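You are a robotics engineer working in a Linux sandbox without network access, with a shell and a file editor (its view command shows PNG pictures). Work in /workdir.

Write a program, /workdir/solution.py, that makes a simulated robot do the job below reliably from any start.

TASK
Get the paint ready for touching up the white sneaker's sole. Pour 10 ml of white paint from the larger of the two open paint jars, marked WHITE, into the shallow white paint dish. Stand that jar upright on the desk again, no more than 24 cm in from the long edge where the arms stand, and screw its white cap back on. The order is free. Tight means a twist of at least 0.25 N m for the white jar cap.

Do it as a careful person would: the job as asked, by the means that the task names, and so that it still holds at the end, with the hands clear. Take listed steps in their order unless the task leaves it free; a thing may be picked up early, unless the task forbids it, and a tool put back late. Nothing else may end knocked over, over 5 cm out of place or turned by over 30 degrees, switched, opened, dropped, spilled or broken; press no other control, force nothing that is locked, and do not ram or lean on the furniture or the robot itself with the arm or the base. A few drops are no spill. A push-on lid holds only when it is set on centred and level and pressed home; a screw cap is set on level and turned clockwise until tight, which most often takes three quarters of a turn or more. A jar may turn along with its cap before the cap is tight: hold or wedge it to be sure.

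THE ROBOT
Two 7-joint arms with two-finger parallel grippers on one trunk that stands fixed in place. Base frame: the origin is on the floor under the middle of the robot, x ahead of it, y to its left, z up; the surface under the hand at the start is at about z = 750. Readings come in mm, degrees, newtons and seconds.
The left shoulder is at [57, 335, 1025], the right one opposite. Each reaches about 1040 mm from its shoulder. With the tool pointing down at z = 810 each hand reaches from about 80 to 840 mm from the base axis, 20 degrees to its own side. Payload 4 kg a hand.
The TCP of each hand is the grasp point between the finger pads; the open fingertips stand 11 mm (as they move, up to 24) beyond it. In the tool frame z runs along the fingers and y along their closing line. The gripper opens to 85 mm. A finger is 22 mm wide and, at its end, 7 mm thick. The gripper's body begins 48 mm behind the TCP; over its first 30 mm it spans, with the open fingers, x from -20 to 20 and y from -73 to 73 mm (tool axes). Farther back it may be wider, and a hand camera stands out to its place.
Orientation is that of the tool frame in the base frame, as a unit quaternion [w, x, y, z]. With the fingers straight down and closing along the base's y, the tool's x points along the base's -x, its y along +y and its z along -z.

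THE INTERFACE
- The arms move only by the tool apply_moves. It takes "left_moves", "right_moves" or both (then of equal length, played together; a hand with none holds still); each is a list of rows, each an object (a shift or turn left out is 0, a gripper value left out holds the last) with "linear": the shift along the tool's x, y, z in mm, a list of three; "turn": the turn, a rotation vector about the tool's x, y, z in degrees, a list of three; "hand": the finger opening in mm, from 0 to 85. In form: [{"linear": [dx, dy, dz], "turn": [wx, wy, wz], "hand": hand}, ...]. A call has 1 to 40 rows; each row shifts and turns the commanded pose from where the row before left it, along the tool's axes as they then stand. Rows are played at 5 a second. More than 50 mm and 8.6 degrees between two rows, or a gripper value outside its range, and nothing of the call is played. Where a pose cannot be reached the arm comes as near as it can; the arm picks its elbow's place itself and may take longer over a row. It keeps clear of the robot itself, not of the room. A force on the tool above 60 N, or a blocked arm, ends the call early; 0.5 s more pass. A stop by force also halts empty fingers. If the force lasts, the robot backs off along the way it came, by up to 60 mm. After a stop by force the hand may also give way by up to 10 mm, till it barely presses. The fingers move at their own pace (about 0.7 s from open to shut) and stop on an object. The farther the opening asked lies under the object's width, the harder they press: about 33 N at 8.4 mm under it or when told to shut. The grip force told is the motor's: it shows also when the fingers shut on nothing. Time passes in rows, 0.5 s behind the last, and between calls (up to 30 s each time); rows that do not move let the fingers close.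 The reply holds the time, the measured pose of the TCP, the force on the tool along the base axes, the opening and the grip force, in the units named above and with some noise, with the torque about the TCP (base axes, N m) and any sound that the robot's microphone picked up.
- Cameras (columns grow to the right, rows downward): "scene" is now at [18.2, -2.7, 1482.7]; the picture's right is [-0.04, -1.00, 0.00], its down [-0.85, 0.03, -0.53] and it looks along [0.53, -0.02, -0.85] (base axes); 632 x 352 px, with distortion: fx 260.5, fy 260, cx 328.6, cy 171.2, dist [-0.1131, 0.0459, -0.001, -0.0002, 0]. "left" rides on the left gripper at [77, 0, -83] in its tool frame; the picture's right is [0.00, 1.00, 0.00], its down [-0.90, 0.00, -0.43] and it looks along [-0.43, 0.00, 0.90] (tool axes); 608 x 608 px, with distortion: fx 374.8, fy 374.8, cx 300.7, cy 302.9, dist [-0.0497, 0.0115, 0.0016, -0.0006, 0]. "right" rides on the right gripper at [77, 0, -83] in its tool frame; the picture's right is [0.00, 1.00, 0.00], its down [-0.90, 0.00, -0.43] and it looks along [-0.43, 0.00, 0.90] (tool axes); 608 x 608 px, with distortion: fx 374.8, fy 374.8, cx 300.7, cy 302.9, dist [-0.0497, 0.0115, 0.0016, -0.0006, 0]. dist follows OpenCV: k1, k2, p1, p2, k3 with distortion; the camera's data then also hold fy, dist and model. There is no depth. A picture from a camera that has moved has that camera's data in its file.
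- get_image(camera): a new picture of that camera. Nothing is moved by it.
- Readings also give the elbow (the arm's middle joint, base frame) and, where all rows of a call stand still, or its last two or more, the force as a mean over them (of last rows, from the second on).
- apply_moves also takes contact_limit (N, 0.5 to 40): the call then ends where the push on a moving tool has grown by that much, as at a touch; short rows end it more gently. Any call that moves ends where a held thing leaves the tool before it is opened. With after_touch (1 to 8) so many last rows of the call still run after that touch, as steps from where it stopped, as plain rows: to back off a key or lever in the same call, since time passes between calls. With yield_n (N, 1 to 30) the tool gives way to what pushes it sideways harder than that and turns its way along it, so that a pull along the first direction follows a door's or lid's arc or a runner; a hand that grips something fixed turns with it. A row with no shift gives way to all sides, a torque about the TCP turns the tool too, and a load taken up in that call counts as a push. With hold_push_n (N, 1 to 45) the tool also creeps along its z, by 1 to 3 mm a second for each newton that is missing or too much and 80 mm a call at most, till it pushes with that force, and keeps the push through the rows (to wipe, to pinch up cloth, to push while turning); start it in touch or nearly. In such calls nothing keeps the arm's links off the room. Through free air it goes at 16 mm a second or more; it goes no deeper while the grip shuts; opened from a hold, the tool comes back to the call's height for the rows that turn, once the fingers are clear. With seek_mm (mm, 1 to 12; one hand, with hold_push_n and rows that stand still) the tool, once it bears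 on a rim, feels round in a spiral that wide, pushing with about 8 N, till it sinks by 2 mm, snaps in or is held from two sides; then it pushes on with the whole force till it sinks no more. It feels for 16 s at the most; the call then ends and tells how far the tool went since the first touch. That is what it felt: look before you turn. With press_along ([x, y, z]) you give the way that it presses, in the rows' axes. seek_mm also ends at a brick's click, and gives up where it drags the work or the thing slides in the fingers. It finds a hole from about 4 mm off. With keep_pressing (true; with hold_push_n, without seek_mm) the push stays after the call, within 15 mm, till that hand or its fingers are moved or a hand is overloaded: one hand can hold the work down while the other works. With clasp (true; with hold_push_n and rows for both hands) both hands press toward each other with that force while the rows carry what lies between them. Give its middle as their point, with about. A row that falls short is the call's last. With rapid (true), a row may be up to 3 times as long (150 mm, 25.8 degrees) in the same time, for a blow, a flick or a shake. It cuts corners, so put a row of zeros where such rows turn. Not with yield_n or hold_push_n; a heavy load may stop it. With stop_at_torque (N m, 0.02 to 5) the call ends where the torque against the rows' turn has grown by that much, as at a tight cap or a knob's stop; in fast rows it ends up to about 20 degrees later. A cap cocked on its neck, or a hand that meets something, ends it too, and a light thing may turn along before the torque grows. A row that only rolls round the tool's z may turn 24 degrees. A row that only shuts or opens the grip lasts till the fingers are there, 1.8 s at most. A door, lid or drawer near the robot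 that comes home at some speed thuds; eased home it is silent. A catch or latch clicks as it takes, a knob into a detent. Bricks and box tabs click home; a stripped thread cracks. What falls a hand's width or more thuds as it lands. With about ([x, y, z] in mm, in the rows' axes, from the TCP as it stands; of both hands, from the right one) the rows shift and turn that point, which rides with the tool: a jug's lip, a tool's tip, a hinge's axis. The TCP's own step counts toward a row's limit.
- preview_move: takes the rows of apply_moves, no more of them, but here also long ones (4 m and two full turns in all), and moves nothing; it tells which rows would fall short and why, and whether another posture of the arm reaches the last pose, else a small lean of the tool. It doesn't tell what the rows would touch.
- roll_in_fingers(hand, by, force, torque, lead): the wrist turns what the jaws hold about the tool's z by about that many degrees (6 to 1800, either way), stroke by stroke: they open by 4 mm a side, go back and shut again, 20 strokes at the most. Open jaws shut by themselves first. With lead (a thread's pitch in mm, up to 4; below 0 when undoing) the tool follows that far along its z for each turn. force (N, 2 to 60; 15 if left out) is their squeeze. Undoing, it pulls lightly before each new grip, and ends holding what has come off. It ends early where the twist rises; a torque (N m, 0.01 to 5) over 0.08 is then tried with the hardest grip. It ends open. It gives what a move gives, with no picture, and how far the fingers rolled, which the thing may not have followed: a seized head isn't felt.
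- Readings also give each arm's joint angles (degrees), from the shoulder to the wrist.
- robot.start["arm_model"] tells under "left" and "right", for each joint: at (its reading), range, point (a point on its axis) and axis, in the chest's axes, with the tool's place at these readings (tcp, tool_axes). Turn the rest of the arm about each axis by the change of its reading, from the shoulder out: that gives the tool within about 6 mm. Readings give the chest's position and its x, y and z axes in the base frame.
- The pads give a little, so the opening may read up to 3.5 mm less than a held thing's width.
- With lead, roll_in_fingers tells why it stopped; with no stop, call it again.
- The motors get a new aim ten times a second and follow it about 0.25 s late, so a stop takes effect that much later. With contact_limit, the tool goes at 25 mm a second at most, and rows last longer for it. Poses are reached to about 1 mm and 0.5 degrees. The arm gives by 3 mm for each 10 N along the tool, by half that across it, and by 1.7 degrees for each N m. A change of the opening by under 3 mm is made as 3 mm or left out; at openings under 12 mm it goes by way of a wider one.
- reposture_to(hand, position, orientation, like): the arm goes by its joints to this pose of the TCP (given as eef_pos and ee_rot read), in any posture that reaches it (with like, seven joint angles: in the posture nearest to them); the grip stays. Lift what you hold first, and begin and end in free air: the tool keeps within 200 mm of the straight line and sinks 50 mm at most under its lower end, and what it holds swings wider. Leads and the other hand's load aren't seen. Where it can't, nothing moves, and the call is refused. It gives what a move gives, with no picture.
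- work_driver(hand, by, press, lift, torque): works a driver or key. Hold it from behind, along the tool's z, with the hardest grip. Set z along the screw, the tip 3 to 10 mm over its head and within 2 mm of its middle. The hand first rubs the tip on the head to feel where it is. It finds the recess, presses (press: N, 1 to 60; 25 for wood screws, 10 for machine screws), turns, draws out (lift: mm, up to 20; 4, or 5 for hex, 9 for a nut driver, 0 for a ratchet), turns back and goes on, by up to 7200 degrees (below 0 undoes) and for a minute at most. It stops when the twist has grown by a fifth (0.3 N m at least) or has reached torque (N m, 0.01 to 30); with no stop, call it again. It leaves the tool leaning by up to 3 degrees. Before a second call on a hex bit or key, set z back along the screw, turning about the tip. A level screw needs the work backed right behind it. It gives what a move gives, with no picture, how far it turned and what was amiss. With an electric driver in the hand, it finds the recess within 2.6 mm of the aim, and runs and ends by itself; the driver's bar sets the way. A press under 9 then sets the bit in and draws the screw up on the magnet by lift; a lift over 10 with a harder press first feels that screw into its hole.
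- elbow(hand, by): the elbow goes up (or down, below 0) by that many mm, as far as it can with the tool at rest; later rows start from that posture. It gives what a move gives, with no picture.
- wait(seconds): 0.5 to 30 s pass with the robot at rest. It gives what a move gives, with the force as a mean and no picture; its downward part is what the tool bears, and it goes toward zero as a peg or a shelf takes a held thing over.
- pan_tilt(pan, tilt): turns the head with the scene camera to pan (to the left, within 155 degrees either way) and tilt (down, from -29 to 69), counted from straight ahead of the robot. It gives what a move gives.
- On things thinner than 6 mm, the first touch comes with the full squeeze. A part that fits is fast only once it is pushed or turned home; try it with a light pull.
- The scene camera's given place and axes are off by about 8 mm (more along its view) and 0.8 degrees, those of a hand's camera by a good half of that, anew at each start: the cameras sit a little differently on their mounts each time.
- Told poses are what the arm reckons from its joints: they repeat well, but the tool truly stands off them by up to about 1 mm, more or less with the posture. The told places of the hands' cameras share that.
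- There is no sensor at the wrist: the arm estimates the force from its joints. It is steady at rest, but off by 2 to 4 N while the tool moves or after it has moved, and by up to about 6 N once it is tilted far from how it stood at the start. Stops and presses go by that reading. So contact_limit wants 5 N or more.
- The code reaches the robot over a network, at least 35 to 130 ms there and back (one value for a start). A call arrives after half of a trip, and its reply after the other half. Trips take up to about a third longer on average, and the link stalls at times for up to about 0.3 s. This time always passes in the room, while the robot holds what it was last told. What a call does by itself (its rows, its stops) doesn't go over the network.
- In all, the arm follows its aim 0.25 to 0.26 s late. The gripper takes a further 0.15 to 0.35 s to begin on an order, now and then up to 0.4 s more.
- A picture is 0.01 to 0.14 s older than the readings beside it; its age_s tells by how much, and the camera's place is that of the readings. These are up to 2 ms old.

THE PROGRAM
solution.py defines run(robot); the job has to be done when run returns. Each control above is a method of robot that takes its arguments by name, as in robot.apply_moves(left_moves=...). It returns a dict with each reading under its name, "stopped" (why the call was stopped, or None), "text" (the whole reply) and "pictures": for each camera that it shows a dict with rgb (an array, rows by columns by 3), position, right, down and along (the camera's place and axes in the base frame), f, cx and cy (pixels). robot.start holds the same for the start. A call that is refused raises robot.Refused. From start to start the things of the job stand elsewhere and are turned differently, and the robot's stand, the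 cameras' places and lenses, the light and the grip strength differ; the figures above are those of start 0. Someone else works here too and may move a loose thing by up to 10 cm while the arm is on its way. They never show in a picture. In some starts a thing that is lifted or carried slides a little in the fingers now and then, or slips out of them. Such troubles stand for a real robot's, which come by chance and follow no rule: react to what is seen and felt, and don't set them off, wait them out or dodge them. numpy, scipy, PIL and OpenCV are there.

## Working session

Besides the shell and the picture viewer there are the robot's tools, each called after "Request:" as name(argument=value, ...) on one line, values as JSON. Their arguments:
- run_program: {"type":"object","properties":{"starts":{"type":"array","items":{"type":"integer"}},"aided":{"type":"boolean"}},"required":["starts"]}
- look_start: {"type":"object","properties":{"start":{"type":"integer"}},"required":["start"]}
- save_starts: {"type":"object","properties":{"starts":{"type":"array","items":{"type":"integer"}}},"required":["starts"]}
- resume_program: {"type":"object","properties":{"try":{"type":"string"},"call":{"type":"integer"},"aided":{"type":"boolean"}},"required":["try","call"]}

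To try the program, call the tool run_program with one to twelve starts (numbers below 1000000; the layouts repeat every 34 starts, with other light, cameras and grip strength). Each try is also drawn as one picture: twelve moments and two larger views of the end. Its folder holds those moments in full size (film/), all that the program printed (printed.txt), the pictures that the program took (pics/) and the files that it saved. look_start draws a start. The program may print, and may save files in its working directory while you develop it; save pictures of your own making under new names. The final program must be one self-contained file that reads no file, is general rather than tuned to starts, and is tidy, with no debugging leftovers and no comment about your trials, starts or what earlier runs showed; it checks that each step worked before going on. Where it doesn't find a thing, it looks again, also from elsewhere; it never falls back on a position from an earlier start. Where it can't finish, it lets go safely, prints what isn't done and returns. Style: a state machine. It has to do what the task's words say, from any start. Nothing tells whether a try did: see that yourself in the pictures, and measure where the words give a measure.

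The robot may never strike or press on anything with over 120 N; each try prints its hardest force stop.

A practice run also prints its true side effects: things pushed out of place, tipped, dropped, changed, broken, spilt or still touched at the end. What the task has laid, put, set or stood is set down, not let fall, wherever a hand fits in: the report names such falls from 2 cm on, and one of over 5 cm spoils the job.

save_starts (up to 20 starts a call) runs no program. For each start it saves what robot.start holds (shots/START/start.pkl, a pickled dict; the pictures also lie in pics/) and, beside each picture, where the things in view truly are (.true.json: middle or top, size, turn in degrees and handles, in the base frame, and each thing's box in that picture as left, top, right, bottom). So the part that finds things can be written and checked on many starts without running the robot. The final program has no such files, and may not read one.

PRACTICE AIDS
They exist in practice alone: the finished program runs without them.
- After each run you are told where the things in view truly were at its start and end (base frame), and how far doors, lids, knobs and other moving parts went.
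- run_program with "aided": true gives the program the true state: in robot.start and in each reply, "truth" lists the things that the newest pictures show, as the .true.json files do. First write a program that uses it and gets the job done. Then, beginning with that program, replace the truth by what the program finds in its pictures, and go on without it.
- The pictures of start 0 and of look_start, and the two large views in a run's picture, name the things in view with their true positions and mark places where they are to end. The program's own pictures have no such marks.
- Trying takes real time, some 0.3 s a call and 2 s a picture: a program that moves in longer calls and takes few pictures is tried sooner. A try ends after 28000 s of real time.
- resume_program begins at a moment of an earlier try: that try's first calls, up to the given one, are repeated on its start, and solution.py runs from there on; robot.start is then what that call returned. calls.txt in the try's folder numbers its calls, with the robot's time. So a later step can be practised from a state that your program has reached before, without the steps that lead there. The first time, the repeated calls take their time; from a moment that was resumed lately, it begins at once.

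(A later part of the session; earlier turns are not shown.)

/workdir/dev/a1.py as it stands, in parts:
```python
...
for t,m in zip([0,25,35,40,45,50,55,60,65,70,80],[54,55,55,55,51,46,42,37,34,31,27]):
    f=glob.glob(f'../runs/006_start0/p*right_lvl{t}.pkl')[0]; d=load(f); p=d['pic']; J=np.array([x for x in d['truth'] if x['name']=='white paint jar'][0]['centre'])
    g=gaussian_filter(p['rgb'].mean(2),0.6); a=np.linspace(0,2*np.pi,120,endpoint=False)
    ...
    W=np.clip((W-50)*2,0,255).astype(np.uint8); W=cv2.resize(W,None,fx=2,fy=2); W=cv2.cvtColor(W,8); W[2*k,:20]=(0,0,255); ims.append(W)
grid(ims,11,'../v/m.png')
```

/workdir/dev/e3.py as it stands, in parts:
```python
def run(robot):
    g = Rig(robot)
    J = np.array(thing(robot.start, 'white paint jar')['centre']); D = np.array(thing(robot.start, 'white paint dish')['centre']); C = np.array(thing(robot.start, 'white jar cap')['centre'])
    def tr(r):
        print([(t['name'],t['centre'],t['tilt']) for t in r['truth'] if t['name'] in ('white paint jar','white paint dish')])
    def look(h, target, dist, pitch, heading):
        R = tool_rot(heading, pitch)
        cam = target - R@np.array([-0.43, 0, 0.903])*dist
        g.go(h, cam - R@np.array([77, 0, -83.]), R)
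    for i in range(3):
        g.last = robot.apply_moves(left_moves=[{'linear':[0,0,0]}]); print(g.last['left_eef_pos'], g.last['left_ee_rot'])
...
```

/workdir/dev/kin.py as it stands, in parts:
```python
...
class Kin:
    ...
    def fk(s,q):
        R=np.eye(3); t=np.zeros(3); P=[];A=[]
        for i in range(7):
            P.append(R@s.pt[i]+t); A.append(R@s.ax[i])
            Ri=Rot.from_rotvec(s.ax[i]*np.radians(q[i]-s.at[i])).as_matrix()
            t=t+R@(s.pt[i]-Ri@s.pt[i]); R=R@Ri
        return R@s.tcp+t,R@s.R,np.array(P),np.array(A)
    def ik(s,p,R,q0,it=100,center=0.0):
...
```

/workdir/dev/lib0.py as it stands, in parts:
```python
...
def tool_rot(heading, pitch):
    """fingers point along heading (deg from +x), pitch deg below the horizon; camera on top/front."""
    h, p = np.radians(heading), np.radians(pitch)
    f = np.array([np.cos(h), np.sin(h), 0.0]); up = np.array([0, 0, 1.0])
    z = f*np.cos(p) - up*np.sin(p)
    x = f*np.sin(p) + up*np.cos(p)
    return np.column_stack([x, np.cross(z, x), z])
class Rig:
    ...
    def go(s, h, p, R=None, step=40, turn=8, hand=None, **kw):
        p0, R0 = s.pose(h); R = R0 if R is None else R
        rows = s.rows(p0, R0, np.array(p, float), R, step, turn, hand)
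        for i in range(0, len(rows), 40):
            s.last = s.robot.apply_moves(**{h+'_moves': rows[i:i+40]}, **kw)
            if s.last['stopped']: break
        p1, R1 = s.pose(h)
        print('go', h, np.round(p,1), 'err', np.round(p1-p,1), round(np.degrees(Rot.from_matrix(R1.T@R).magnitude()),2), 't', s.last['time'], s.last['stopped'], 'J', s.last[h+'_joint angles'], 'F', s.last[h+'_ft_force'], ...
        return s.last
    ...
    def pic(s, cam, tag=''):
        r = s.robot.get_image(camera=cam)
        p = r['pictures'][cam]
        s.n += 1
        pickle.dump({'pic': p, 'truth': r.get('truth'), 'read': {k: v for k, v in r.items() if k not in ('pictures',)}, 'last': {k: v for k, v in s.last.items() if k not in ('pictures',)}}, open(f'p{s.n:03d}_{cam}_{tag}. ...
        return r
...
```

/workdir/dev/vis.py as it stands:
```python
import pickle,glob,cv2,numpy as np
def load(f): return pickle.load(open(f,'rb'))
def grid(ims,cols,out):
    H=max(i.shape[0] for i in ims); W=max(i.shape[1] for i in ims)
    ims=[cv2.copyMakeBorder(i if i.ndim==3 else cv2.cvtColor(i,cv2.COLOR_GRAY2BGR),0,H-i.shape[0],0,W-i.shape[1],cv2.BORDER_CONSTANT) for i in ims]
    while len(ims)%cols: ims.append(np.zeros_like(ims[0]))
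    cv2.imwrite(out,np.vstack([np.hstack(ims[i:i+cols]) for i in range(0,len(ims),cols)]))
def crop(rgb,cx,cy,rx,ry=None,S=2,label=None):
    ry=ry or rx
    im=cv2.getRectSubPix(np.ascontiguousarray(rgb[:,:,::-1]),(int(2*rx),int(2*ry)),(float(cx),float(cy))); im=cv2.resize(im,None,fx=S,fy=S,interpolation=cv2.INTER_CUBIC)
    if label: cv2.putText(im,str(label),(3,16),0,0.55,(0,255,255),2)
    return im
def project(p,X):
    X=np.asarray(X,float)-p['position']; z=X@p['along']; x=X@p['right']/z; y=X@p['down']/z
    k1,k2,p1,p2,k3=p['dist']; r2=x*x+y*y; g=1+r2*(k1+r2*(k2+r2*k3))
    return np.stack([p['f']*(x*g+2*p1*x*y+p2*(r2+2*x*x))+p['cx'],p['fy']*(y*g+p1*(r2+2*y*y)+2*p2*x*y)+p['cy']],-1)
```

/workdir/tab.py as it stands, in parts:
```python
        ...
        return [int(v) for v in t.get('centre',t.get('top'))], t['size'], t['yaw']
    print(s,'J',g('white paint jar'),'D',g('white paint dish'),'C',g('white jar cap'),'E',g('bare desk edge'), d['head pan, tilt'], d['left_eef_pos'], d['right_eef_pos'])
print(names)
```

View /workdir/v/m.png

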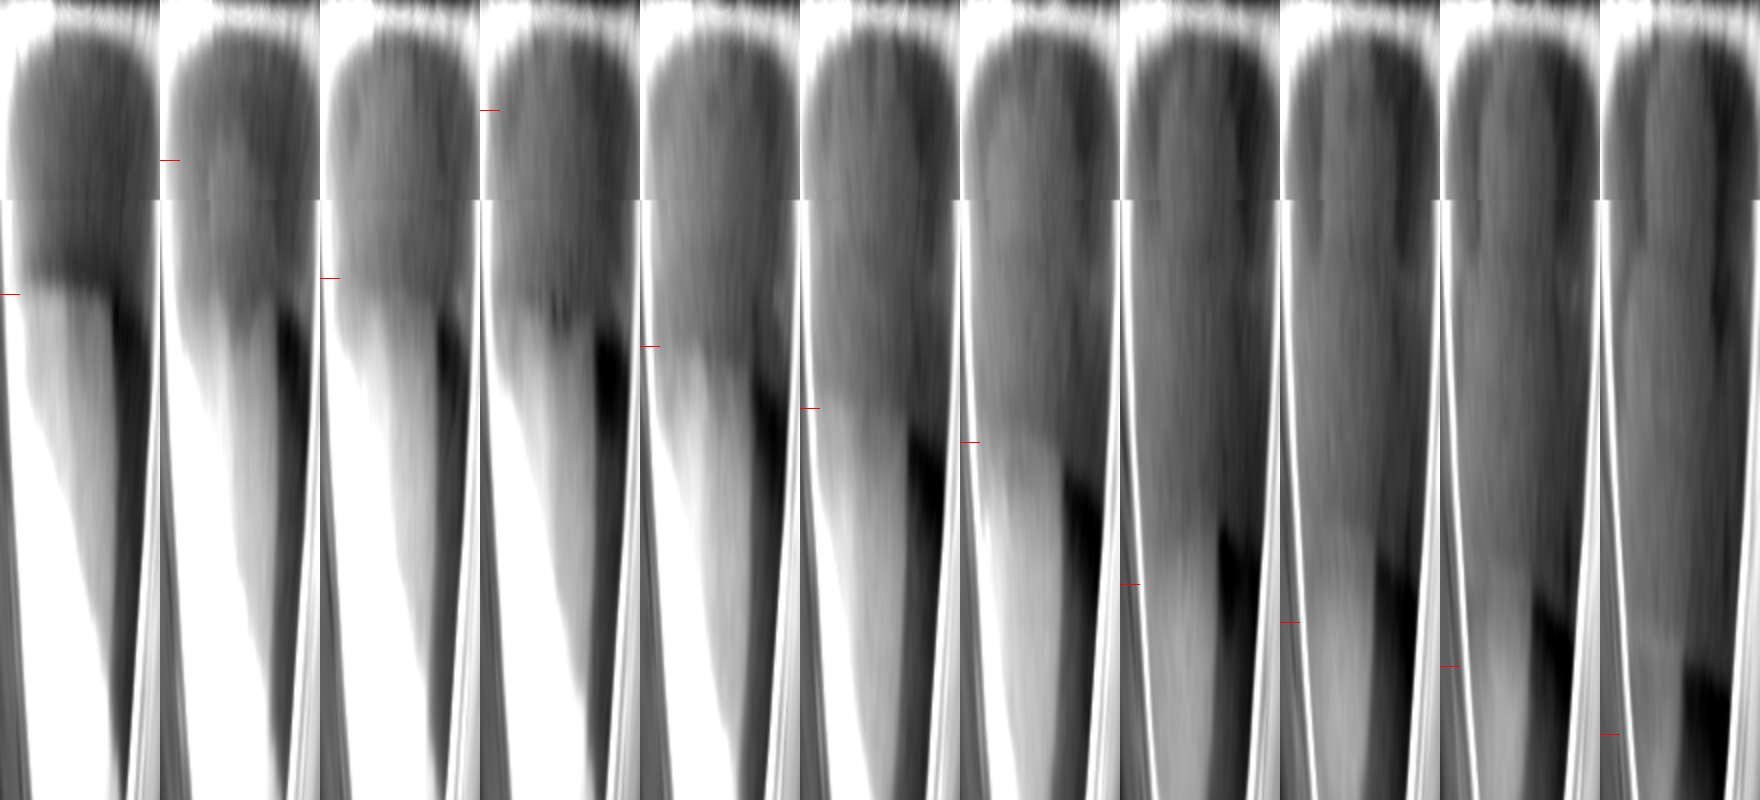

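```bash
cd /workdir/dev && cat > k2.py <<'E'
from kin import *
np.set_printoptions(suppress=True,precision=0,linewidth=200)
L=Kin('left')
for jx,jy in [(340,-50),(340,50),(340,150),(390,-50),(390,100),(340,300)]:
  for hd in (-90,-100):
    R=tool_rot(hd,18); p=np.array([jx,jy,764.])-R[:,2]*15
    for q0 in ([0,50,0,130,70,70,30],[-30,70,-35,130,60,40,60]):
        q,e=L.ik(p,R,q0,200); P=L.fk(q)[2]
        print(jx,jy,hd,q,round(e,4),'elbow',P[3],'wrist',P[5])
E
python3 k2.py
```

```text
340 -50 -90 [-33. 104. -61. 128.   5. -12. 111.] 0.0 elbow [400. 560. 931.] wrist [340. 259. 864.]
340 -50 -90 [-29.  96. -54. 128.  44. -17.  69.] 0.0 elbow [424. 538. 983.] wrist [340. 259. 864.]
340 -50 -100 [-31.  98. -61. 119.  -3.   6. 117.] 0.0 elbow [415. 550. 969.] wrist [394. 254. 864.]
340 -50 -100 [-32. 102. -64. 119.  39.   7.  77.] 0.0 elbow [405. 557. 946.] wrist [394. 254. 864.]
340 50 -90 [-50.  99. -55. 129.  -5.   4. 126.] 0.0 elbow [321. 655. 967.] wrist [340. 359. 864.]
340 50 -90 [-51. 101. -57. 129.  39.   5.  82.] 0.0 elbow [312. 659. 952.] wrist [340. 359. 864.]
340 50 -100 [-44.  93. -54. 120.  -8.  19. 127.] 0.0 elbow [ 355.  630. 1010.] wrist [394. 354. 864.]
340 50 -100 [-49. 102. -64. 120.  33.  22.  88.] 0.0 elbow [322. 649. 944.] wrist [394. 354. 864.]
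340 150 -90 [-63.  89. -48. 125. -10.  24. 136.] 0.0 elbow [ 248.  707. 1034.] wrist [340. 459. 864.]
340 150 -90 [-70. 101. -60. 124.  33.  27.  93.] 0.0 elbow [193. 723. 952.] wrist [340. 459. 864.]
340 150 -100 [-55.  86. -47. 117.  -9.  36. 134.] 0.0 elbow [ 294.  678. 1062.] wrist [394. 454. 864.]
340 150 -100 [-64. 100. -63. 116.  28.  40.  98.] 0.0001 elbow [234. 708. 959.] wrist [394. 454. 864.]
390 -50 -90 [-33. 101. -63. 120.   1.  -3. 112.] 0.0 elbow [404. 561. 949.] wrist [390. 259. 864.]
390 -50 -90 [-32.  99. -62. 120.  39.  -4.  73.] 0.0 elbow [409. 557. 961.] wrist [390. 259. 864.]
390 -50 -100 [-29.  96. -62. 110.  -6.  14. 118.] 0.0 elbow [421. 542. 987.] wrist [444. 254. 864.]
390 -50 -100 [-32. 103. -69. 110.  34.  17.  81.] 0.0 elbow [403. 557. 937.] wrist [444. 254. 864.]
390 100 -90 [-53.  92. -54. 119. -10.  20. 129.] 0.0 elbow [ 305.  672. 1013.] wrist [390. 409. 864.]
390 100 -90 [-58. 101. -64. 119.  31.  22.  90.] 0.0001 elbow [270. 687. 948.] wrist [390. 409. 864.]
390 100 -100 [-47.  88. -52. 110. -11.  34. 129.] 0.0 elbow [ 343.  641. 1045.] wrist [444. 404. 864.]
390 100 -100 [-54. 101. -67. 110.  26.  37.  95.] 0.0 elbow [298. 669. 951.] wrist [444. 404. 864.]
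340 300 -90 [-73.  80. -39. 110.  -9.  54. 141.] 0.0 elbow [ 175.  727. 1104.] wrist [340. 609. 864.]
340 300 -90 [-85.  95. -61. 109.  21.  56. 109.] 0.0 elbow [ 90. 749. 993.] wrist [340. 609. 864.]
340 300 -100 [-66.  79. -39. 103.  -7.  63. 140.] 0.0001 elbow [ 225.  708. 1108.] wrist [394. 604. 864.]
340 300 -100 [-77.  94. -61. 103.  20.  65. 112.] 0.0 elbow [ 146.  741. 1000.] wrist [394. 604. 864.]
```

Request:
save_starts(starts=[100,101,102,103,104,105,106,107,108,109,110,111,112,113,114,115,116,117,118,119])

```text
shots/100: start.pkl, pics/000_scene.true.json, pics/000_right.true.json, pics/000_left.true.json
shots/101: start.pkl, pics/000_scene.true.json, pics/000_right.true.json, pics/000_left.true.json
shots/102: start.pkl, pics/000_scene.true.json, pics/000_right.true.json, pics/000_left.true.json
shots/103: start.pkl, pics/000_scene.true.json, pics/000_right.true.json, pics/000_left.true.json
shots/104: start.pkl, pics/000_scene.true.json, pics/000_right.true.json, pics/000_left.true.json
shots/105: start.pkl, pics/000_scene.true.json, pics/000_right.true.json, pics/000_left.true.json
shots/106: start.pkl, pics/000_scene.true.json, pics/000_right.true.json, pics/000_left.true.json
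shots/107: start.pkl, pics/000_scene.true.json, pics/000_right.true.json, pics/000_left.true.json
shots/108: start.pkl, pics/000_scene.true.json, pics/000_right.true.json, pics/000_left.true.json
shots/109: start.pkl, pics/000_scene.true.json, pics/000_right.true.json, pics/000_left.true.json
shots/110: start.pkl, pics/000_scene.true.json, pics/000_right.true.json, pics/000_left.true.json
shots/111: start.pkl, pics/000_scene.true.json, pics/000_right.true.json, pics/000_left.true.json
shots/112: start.pkl, pics/000_scene.true.json, pics/000_right.true.json, pics/000_left.true.json
shots/113: start.pkl, pics/000_scene.true.json, pics/000_right.true.json, pics/000_left.true.json
shots/114: start.pkl, pics/000_scene.true.json, pics/000_right.true.json, pics/000_left.true.json
shots/115: start.pkl, pics/000_scene.true.json, pics/000_right.true.json, pics/000_left.true.json
shots/116: start.pkl, pics/000_scene.true.json, pics/000_right.true.json, pics/000_left.true.json
shots/117: start.pkl, pics/000_scene.true.json, pics/000_right.true.json, pics/000_left.true.json
shots/118: start.pkl, pics/000_scene.true.json, pics/000_right.true.json, pics/000_left.true.json
shots/119: start.pkl, pics/000_scene.true.json, pics/000_right.true.json, pics/000_left.true.json
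```

```bash
cd /workdir/dev && cat > a2.py <<'E'
from vis import *
import json,os,sys
def truth(s):
    T={}
    for c in ['scene','left','right']:
        for t in json.load(open(f'../shots/{s}/pics/000_{c}.true.json'))['things']: T[t['name']]=t
    e=np.array(T['bare desk edge']['top'])
    return dict(jar=np.array(T['white paint jar']['centre']),dish=np.array(T['white paint dish']['centre']),cap=np.array([e[0],e[1]+205,756]),edge=e[0]-120)
def top(p,z,c,half,res):
    a=np.arange(-half,half+1e-6,res); X,Y=np.meshgrid(c[0]+a,c[1]+a,indexing='ij')
    uv=project(p,np.stack([X,Y,0*X+z],-1)).astype(np.float32)
    return cv2.remap(p['rgb'],uv[...,0],uv[...,1],cv2.INTER_LINEAR)
if __name__=='__main__':
  rows={k:[] for k in ('jar','dish','cap')}
  for s in sorted(int(x) for x in os.listdir('../shots')):
    T=truth(s); d=load(f'../shots/{s}/start.pkl')
    for cam in ('left','right'):
        p=d['pictures'][cam]
        for k,z in (('jar',792),('dish',779),('cap',762)):
            uv=project(p,[T[k][0],T[k][1],z])
            if 40<uv[0]<568 and 35<uv[1]<350:
                im=cv2.resize(top(p,z,T[k],55,1.0)[:,:,::-1],(152,152),interpolation=cv2.INTER_CUBIC); cv2.putText(im,f'{s}{cam[0]}',(2,12),0,0.4,(0,255,255),1); rows[k].append(im)
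  print({k:len(v) for k,v in rows.items()})
  grid(rows['jar'][:36]+rows['dish'][:24]+rows['cap'][:36],12,'../v/m.png')
E
python3 a2.py
```

```text
{'jar': 49, 'dish': 36, 'cap': 35}
```

View /workdir/v/m.png

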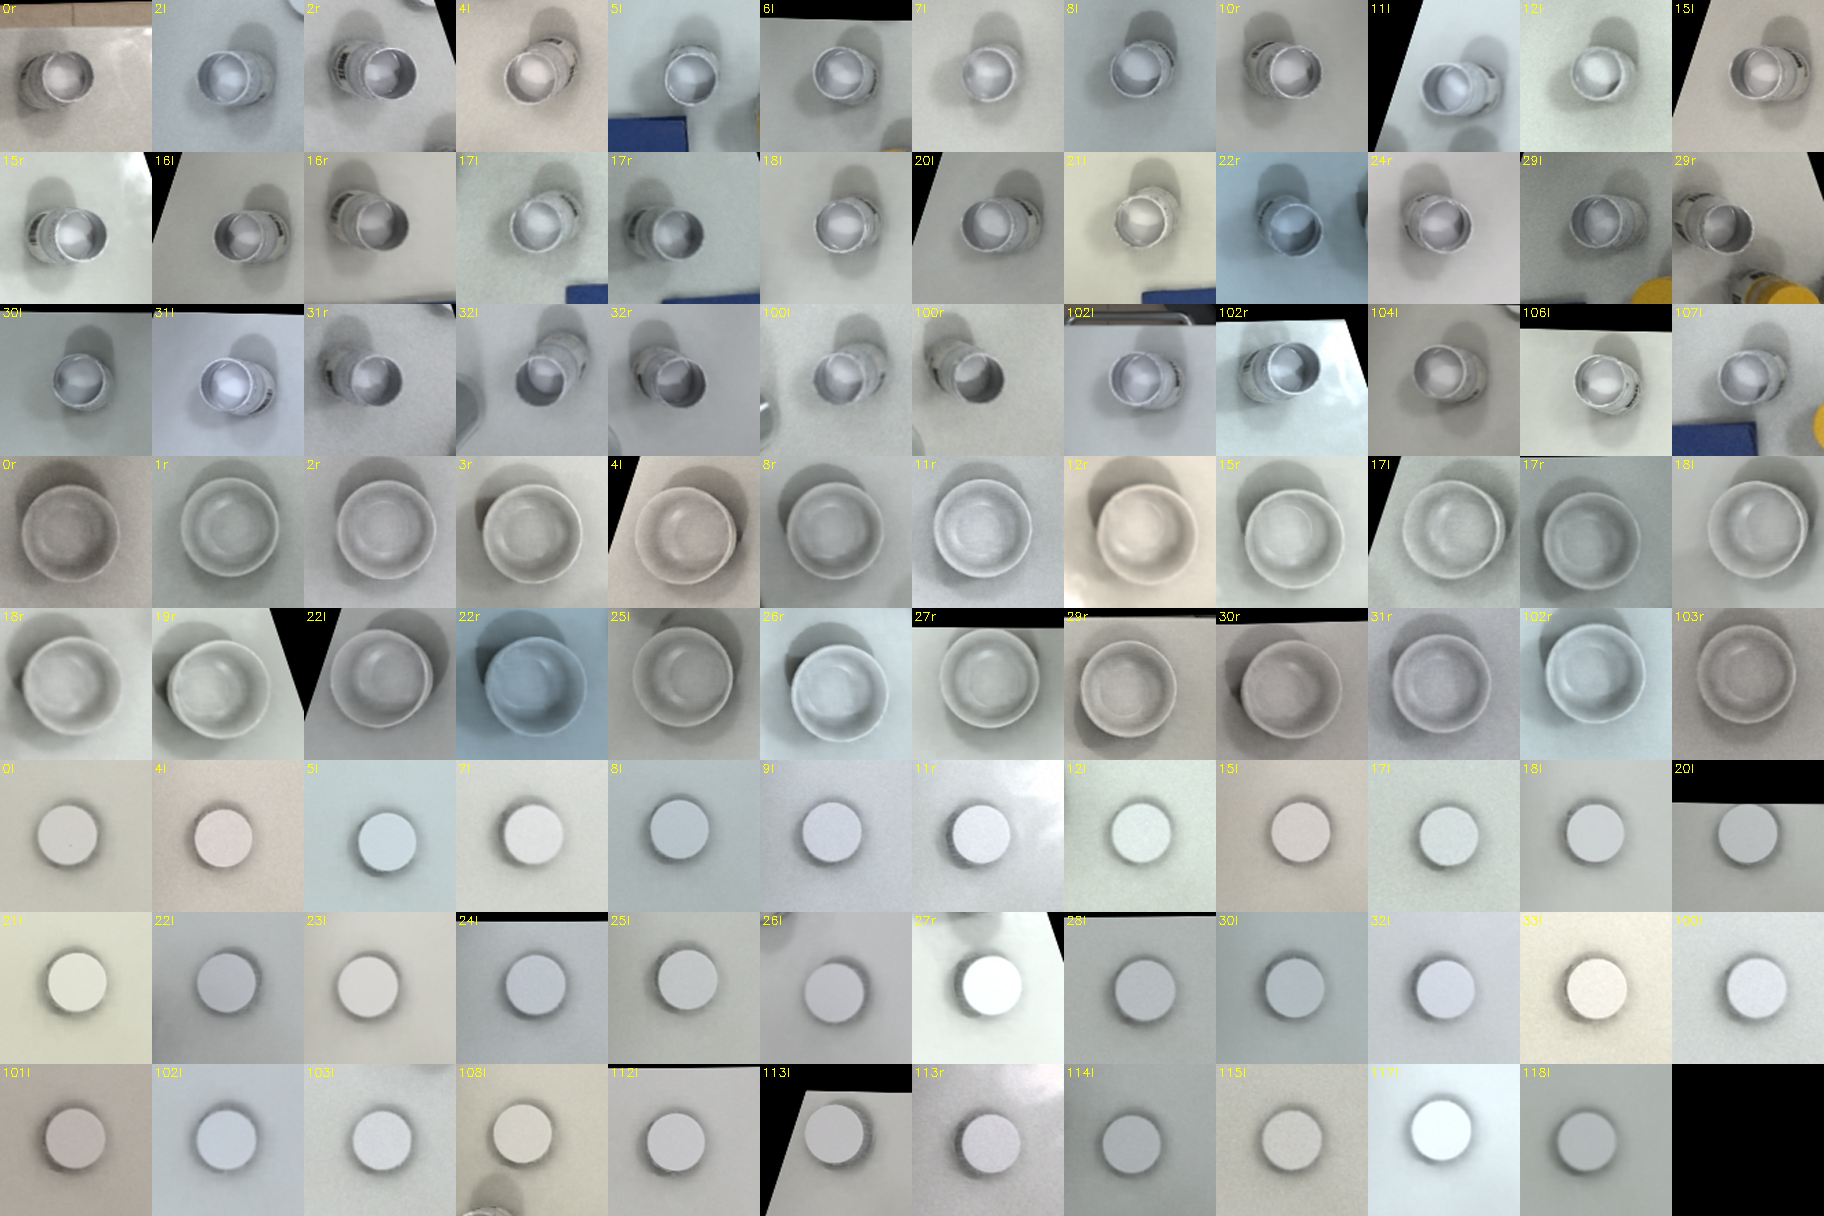

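```bash
cd /workdir/dev && cat > see0.py <<'E'
import numpy as np, cv2
from collections import namedtuple
Kind = namedtuple('Kind', 'name radius height ring')
JAR = Kind('jar', 18.0, 42.0, True); DISH = Kind('dish', 34.3, 29.0, True); CAP = Kind('cap', 21.5, 12.0, False)

class View:
    def __init__(s, pic):
        s.pic = pic; s.pos = np.array(pic['position'], float)
        s.axes = np.array([pic['right'], pic['down'], pic['along']], float)
        s.rgb = np.asarray(pic['rgb'], np.float32)
        s.log = np.log(s.rgb.mean(2) + 10)
    def pixels(s, X):
        p = s.pic; v = (np.asarray(X, float) - s.pos) @ s.axes.T
        z = np.maximum(v[..., 2], 1.0); x = np.clip(v[..., 0]/z, -1.5, 1.5); y = np.clip(v[..., 1]/z, -1.5, 1.5)
        k1, k2, p1, p2, k3 = p['dist']; r2 = x*x + y*y; g = 1 + r2*(k1 + r2*(k2 + r2*k3))
        return np.stack([p['f']*(x*g + 2*p1*x*y + p2*(r2 + 2*x*x)) + p['cx'], p['fy']*(y*g + p1*(r2 + 2*y*y) + 2*p2*x*y) + p['cy']], -1).astype(np.float32)
    def sample(s, img, X):
        uv = s.pixels(X)
        return cv2.remap(img, uv[..., 0], uv[..., 1], cv2.INTER_LINEAR, borderMode=cv2.BORDER_REPLICATE)
def plane(lo, hi, z, res):
    X, Y = np.meshgrid(np.arange(lo[0], hi[0], res), np.arange(lo[1], hi[1], res), indexing='ij')
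    return np.dstack([X, Y, np.full_like(X, z)])
def round_candidates(view, kind, lo, hi, z, res=1.0, eps=0.008, w=1.3):
    m = kind.radius + 6
    P = plane(np.array(lo) - m, np.array(hi) + m, z, res)
    L = cv2.GaussianBlur(view.sample(cv2.GaussianBlur(view.log,(0,0),0.5), P), (0, 0), 0.6/res)
    gx, gy = np.gradient(L, res); n = np.sqrt(gx*gx + gy*gy + eps**2); ux, uy = gx/n, gy/n
    k = int(m/res); a = np.arange(-k, k + 1)*res; A, B = np.meshgrid(a, a, indexing='ij'); r = np.hypot(A, B) + 1e-6
    def band(r0):
        b = np.exp(-0.5*((r - r0)/0.6)**2); return b/b.sum()
    K = (band(kind.radius - w) - band(kind.radius + w))/2 if kind.ring else -band(kind.radius)
    S = cv2.filter2D(ux, -1, K*A/r) + cv2.filter2D(uy, -1, K*B/r)
    if not kind.ring:
        inner = (r < kind.radius - 3.5)*1.0
        S -= 0.8*cv2.filter2D(ux*ux + uy*uy, -1, inner/inner.sum())
    S[:k] = S[-k:] = -1; S[:, :k] = S[:, -k:] = -1
    out = []
    for _ in range(4):
        i, j = np.unravel_index(S.argmax(), S.shape); out.append((float(S[i, j]), P[i, j].copy()))
        S[max(0, i - k):i + k, max(0, j - k):j + k] = -1
    return out
E
cat > a3.py <<'E'
from a2 import *; from see0 import *
import sys,time
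eps=float(sys.argv[1]); w=float(sys.argv[2])
res={k:[[],[]] for k in ('jar','dish','cap')}
for s in sorted(int(x) for x in os.listdir('../shots')):
    T=truth(s); d=load(f'../shots/{s}/start.pkl')
    for cam in ('left','right'):
        v=View(d['pictures'][cam])
        for K in (JAR,DISH,CAP):
            z=750+K.height; t=np.r_[T[K.name][:2],z]; uv=v.pixels(t)
            C=round_candidates(v,K,(T['edge']-10,v.pos[1]-350),(T['edge']+340,v.pos[1]+350),z,1.0,eps,w)
            vis=40<uv[0]<568 and 35<uv[1]<350
            good=[c for c in C if np.linalg.norm(c[1]-t)<14]; bad=[c for c in C if np.linalg.norm(c[1]-t)>=14]
            if vis: res[K.name][0].append((round(good[0][0],2) if good else -1,s,cam[0]))
            res[K.name][1].append((round(bad[0][0],2),s,cam[0],int(bad[0][1][0]-T['edge']),int(bad[0][1][1]-T['cap'][1]+205)))
for k,(g,b) in res.items():
    print(k,'true min',sorted(g)[:5],'median',np.median([x[0] for x in g])); print('   false max',sorted(b)[::-1][:7])
E
time python3 a3.py 0.008 1.3; python3 a3.py 0.015 1.0
```

```text
jar true min [(-1, 0, 'r'), (-1, 2, 'l'), (-1, 2, 'r'), (-1, 15, 'r'), (-1, 16, 'r')] median 0.31
   false max [(0.48, 29, 'r', 274, 207), (0.47, 101, 'l', 119, 196), (0.47, 33, 'l', 120, 198), (0.47, 25, 'l', 337, 244), (0.46, 2, 'r', 173, -75), (0.45, 108, 'l', 272, 212), (0.45, 21, 'l', 335, 240)]
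dish true min [(0.55, 112, 'r'), (0.63, 12, 'r'), (0.65, 22, 'r'), (0.67, 115, 'r'), (0.68, 18, 'r')] median 0.84
   false max [(0.36, 10, 'r', 293, -180), (0.35, 101, 'r', 299, -185), (0.34, 117, 'r', 283, -347), (0.34, 113, 'r', 301, -199), (0.34, 32, 'l', 308, -206), (0.32, 111, 'r', 297, -183), (0.32, 104, 'r', 293, -190)]
cap true min [(0.79, 113, 'r'), (0.81, 4, 'l'), (0.81, 11, 'r'), (0.81, 115, 'l'), (0.82, 12, 'l')] median 0.9
   false max [(0.82, 117, 'l', 283, 218), (0.77, 29, 'r', 123, 189), (0.74, 20, 'l', 283, 214), (0.74, 0, 'l', 288, 208), (0.73, 118, 'l', 282, 217), (0.73, 23, 'l', 289, 208), (0.7, 108, 'l', 281, 208)]
jar true min [(-1, 16, 'r'), (-1, 113, 'l'), (-1, 119, 'r'), (0.2, 102, 'l'), (0.2, 112, 'r')] median 0.28
   false max [(0.4, 101, 'l', 119, 196), (0.4, 33, 'l', 120, 198), (0.39, 28, 'l', 125, 204), (0.39, 25, 'l', 112, 199), (0.39, 21, 'l', 118, 199), (0.38, 9, 'l', 121, 201), (0.37, 23, 'l', 122, 200)]
dish true min [(0.42, 112, 'r'), (0.49, 12, 'r'), (0.51, 22, 'r'), (0.54, 18, 'r'), (0.54, 115, 'r')] median 0.71
   false max [(0.31, 101, 'r', 299, -185), (0.31, 10, 'r', 293, -180), (0.29, 113, 'r', 301, -199), (0.29, 104, 'r', 293, -190), (0.29, 32, 'l', 308, -206), (0.28, 119, 'r', 296, -189), (0.28, 111, 'r', 297, -183)]
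cap true min [(0.89, 4, 'l'), (0.89, 113, 'r'), (0.9, 11, 'r'), (0.91, 12, 'l'), (0.91, 17, 'l')] median 0.94
   false max [(0.83, 29, 'r', 123, 189), (0.82, 117, 'l', 283, 218), (0.76, 4, 'l', 292, 224), (0.75, 20, 'l', 283, 214), (0.74, 118, 'l', 282, 216), (0.72, 108, 'l', 281, 208), (0.72, 23, 'l', 289, 208)]
real	0m17.193s
user	0m14.656s
sys	0m2.433s
```

```bash
cd /workdir/dev && python3 - <<'E'
import re
s=open('see0.py').read()
s=s.replace("K = (band(kind.radius - w) - band(kind.radius + w))/2 if kind.ring else -band(kind.radius)","K = sum(wt*band(r0) for r0, wt in EDGES[kind.name])")
s=s.replace("class View","EDGES = {'jar': [(16.7, 0.8), (19.4, -0.2)], 'dish': [(33.0, 0.5), (35.6, -0.5)], 'cap': [(21.5, -1.0)]}\nclass View")
open('see0.py','w').write(s)
E
python3 a3.py 0.012 1.3
cat > a4.py <<'E'
from a2 import *; from see0 import *
np.set_printoptions(precision=2,suppress=True,linewidth=220)
prof={k:[] for k in ('jar','dish','cap')}
for s in sorted(int(x) for x in os.listdir('../shots')):
    T=truth(s); d=load(f'../shots/{s}/start.pkl')
    for cam in ('left','right'):
        v=View(d['pictures'][cam])
        for K in (JAR,DISH,CAP):
            z=750+K.height; t=np.r_[T[K.name][:2],z]; uv=v.pixels(t)
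            if not(40<uv[0]<568 and 35<uv[1]<350): continue
            c=round_candidates(v,K,t[:2]-14,t[:2]+14,z,0.5,0.012)[0][1]
            A,Rr=np.meshgrid(np.linspace(0,2*np.pi,90,endpoint=False),K.radius+np.arange(-5,5.1,0.5))
            L=v.sample(cv2.GaussianBlur(v.log,(0,0),0.6),np.dstack([c[0]+Rr*np.cos(A),c[1]+Rr*np.sin(A),0*A+z]))
            g=np.gradient(L,0.5,axis=0); prof[K.name].append((g/np.sqrt(g*g+0.012**2)).mean(1))
for K in (JAR,DISH,CAP):
    print(K.name); print(K.radius+np.arange(-5,5.1,0.5)); print(np.mean(prof[K.name],0)); print(np.std(prof[K.name],0))
E
python3 a4.py
```

```text
jar true min [(-1, 0, 'r'), (-1, 2, 'l'), (-1, 2, 'r'), (-1, 8, 'l'), (-1, 15, 'l')] median 0.47
   false max [(0.68, 7, 'l', 268, -246), (0.66, 27, 'r', 265, -251), (0.65, 30, 'r', 275, -271), (0.64, 26, 'r', 277, -245), (0.61, 29, 'r', 270, -261), (0.61, 4, 'r', 273, -271), (0.6, 106, 'r', 282, -270)]
dish true min [(0.54, 112, 'r'), (0.61, 12, 'r'), (0.63, 22, 'r'), (0.66, 18, 'r'), (0.66, 115, 'r')] median 0.825
   false max [(0.36, 10, 'r', 293, -180), (0.35, 101, 'r', 299, -185), (0.34, 113, 'r', 301, -199), (0.33, 111, 'r', 297, -183), (0.33, 104, 'r', 293, -190), (0.33, 32, 'l', 308, -206), (0.32, 119, 'r', 296, -189)]
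cap true min [(0.86, 113, 'r'), (0.87, 4, 'l'), (0.88, 11, 'r'), (0.88, 115, 'l'), (0.89, 12, 'l')] median 0.93
   false max [(0.83, 117, 'l', 283, 218), (0.82, 29, 'r', 123, 189), (0.76, 20, 'l', 283, 214), (0.75, 118, 'l', 282, 216), (0.75, 4, 'l', 292, 224), (0.74, 23, 'l', 289, 208), (0.73, 0, 'l', 288, 208)]
jar
[13.  13.5 14.  14.5 15.  15.5 16.  16.5 17.  17.5 18.  18.5 19.  19.5 20.  20.5 21.  21.5 22.  22.5 23. ]
[-0.48 -0.48 -0.47 -0.47 -0.41 -0.27  0.05  0.55  0.78  0.81  0.75  0.48 -0.02 -0.33 -0.46 -0.43 -0.3  -0.14  0.    0.09  0.11]
[0.35 0.34 0.33 0.32 0.35 0.45 0.49 0.26 0.15 0.21 0.28 0.32 0.31 0.36 0.33 0.3  0.28 0.23 0.18 0.16 0.16]
dish
[29.3 29.8 30.3 30.8 31.3 31.8 32.3 32.8 33.3 33.8 34.3 34.8 35.3 35.8 36.3 36.8 37.3 37.8 38.3 38.8 39.3]
[ 0.6   0.64  0.7   0.76  0.82  0.87  0.91  0.93  0.93  0.73  0.21 -0.44 -0.84 -0.92 -0.87 -0.74 -0.49 -0.12  0.23  0.43  0.5 ]
[0.2  0.21 0.2  0.17 0.13 0.09 0.07 0.05 0.05 0.34 0.63 0.57 0.23 0.13 0.16 0.26 0.35 0.37 0.38 0.32 0.28]
cap
[16.5 17.  17.5 18.  18.5 19.  19.5 20.  20.5 21.  21.5 22.  22.5 23.  23.5 24.  24.5 25.  25.5 26.  26.5]
[ 0.    0.01  0.03  0.05  0.01 -0.2  -0.57 -0.87 -0.98 -0.99 -1.   -0.99 -0.91 -0.47  0.22  0.64  0.79  0.85  0.88  0.9   0.9 ]
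[0.05 0.05 0.05 0.08 0.15 0.25 0.25 0.11 0.02 0.   0.   0.01 0.13 0.43 0.41 0.23 0.17 0.14 0.11 0.08 0.07]
```

```bash
cd /workdir/dev && for e in "(17.8, 0.75), (20.2, -0.25)" "(18.0, 0.6), (20.2, -0.4)" "(16.0,-0.15),(18.0, 0.6), (20.3, -0.25)" "(18.3, 0.6), (20.6, -0.4)"; do sed -i "s/^EDGES = {'jar': \[.*\], 'dish/EDGES = {'jar': [$e], 'dish/" see0.py; echo $e; python3 a3.py 0.012 1.3 | head -2; done; sed -i "s/^EDGES = {'jar': \[.*\], 'dish/EDGES = {'jar': [(18.0, 0.6), (20.2, -0.4)], 'dish/" see0.py; python3 a4.py | head -4
```

```text
(17.8, 0.75), (20.2, -0.25)
jar true min [(0.52, 29, 'r'), (0.54, 16, 'r'), (0.55, 30, 'l'), (0.55, 119, 'r'), (0.56, 0, 'r')] median 0.66
   false max [(0.57, 7, 'l', 268, -247), (0.56, 27, 'r', 265, -252), (0.53, 107, 'r', 313, -365), (0.53, 7, 'r', 306, -330), (0.51, 106, 'r', 283, -269), (0.51, 26, 'r', 277, -246), (0.5, 116, 'r', 281, -270)]
(18.0, 0.6), (20.2, -0.4)
jar true min [(0.39, 16, 'r'), (0.45, 29, 'r'), (0.46, 119, 'r'), (0.48, 0, 'r'), (0.48, 16, 'l')] median 0.62
   false max [(0.47, 108, 'r', 275, 225), (0.46, 32, 'l', 275, 225), (0.45, 7, 'l', 268, -247), (0.42, 29, 'r', 274, 207), (0.42, 27, 'r', 265, -252), (0.42, 22, 'r', 279, 228), (0.42, 21, 'l', 271, 222)]
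(16.0,-0.15),(18.0, 0.6), (20.3, -0.25)
jar true min [(0.29, 29, 'r'), (0.38, 16, 'l'), (0.4, 16, 'r'), (0.4, 100, 'r'), (0.4, 119, 'r')] median 0.52
   false max [(0.35, 108, 'r', 275, 225), (0.35, 32, 'l', 275, 225), (0.35, 22, 'r', 279, 228), (0.34, 7, 'l', 270, 288), (0.33, 27, 'r', 275, 226), (0.33, 26, 'r', 281, 225), (0.33, 21, 'l', 271, 222)]
(18.3, 0.6), (20.6, -0.4)
jar true min [(-1, 29, 'r'), (0.36, 16, 'l'), (0.42, 11, 'l'), (0.45, 0, 'r'), (0.46, 30, 'l')] median 0.57
   false max [(0.48, 32, 'l', 275, 225), (0.47, 27, 'r', 275, 226), (0.47, 22, 'r', 279, 228), (0.47, 21, 'l', 271, 222), (0.45, 108, 'r', 275, 225), (0.43, 11, 'r', 273, 217), (0.43, 7, 'l', 276, 225)]
jar
[13.  13.5 14.  14.5 15.  15.5 16.  16.5 17.  17.5 18.  18.5 19.  19.5 20.  20.5 21.  21.5 22.  22.5 23. ]
[-0.5  -0.49 -0.46 -0.43 -0.4  -0.31 -0.11  0.27  0.68  0.87  0.9   0.77  0.16 -0.46 -0.64 -0.57 -0.38 -0.17 -0.03  0.06  0.09]
[0.27 0.27 0.27 0.3  0.34 0.38 0.39 0.33 0.18 0.1  0.08 0.22 0.51 0.38 0.24 0.21 0.23 0.22 0.16 0.12 0.11]
```

```bash
cd /workdir/dev && cat > a5.py <<'E'
from vis import *; from see0 import *
fs=['../runs/004_start0/p007_right_scale.pkl']+sorted(glob.glob('../runs/005_start0/p*scale.pkl'))[-1:]+sorted(glob.glob('../runs/006_start0/p*scale*.pkl'))
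ims=[]
for f in fs:
    v=View(load(f)['pic']); P=plane((520,-760),(590,-640),768,0.25); im=v.sample(v.rgb,P)[::-1,::-1]
    ims.append(np.ascontiguousarray(im[:,:,::-1]).astype(np.uint8))
    g=im[...,1]/(im[...,0]+im[...,2]+1)*2; m=((g>1.08)&(im.mean(2)>70)).astype(np.uint8); m=cv2.morphologyEx(m,cv2.MORPH_OPEN,np.ones((3,3)))
    c=max(cv2.findContours(m,0,2)[0],key=cv2.contourArea); r=cv2.minAreaRect(c); print(np.round(r[0],1),np.array(r[1])/4,round(r[2],1),np.median(im[m>0],0),np.median(v.rgb.reshape(-1,3)[v.rgb.mean(2).ravel()>130],0))
grid(ims[:12],4,'../v/m.png')
E
python3 a5.py
```

```text
[241.6 132.2] [24.04342651 59.80239868] 89.4 [111.6875   119.208984 104.6875  ] [156. 151. 144.]
[238.9 149.4] [23.68372345 59.06066513] 89.5 [113.43994  121.51172  106.828125] [148. 145. 138.]
[240.5 143. ] [23.5  58.75] 90.0 [127.9375  137.4375  120.94531] [164. 159. 151.]
[242.5 143. ] [23.5  58.75] 90.0 [125.765625 134.60156  118.890625] [158. 154. 145.]
[239.5 142. ] [23.5  58.75] 90.0 [130.64844  139.94531  122.586914] [172. 167. 156.]
[240. 143.] [23.5 58.5] 90.0 [112.73486 120.97949 105.6875 ] [160. 156. 147.]
[240.5 142. ] [23.5  58.75] 90.0 [124.34375 133.24219 116.58984] [168. 163. 152.]
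[240. 143.] [58.49999237 23.49999619] 0.0 [107.43408 115.34375 100.67969] [155. 151. 142.]
[241.5 142. ] [23.5  58.75] 90.0 [135.43164 144.875   128.0586 ] [161. 156. 146.]
[240.5 142. ] [23.5  58.75] 90.0 [132.25977 141.43066 125.0625 ] [159. 155. 145.]
[242.9 141.3] [23.87821388 59.00768661] 89.7 [135.50781 144.98389 128.00781] [161. 156. 145.]
[242.5 141.5] [23.75 58.25] 90.0 [134.39648 143.75488 127.02344] [160. 156. 145.]
[241.  141.5] [23.75 59.  ] 90.0 [133.08203 142.42578 125.77539] [159. 155. 144.]
[241.5 141. ] [23.5  58.75] 90.0 [133.63574  143.02441  126.336914] [159. 155. 144.]
[240.5 141.5] [23.75 59.25] 90.0 [148.52344 158.78516 140.46875] [170. 165. 154.]
```

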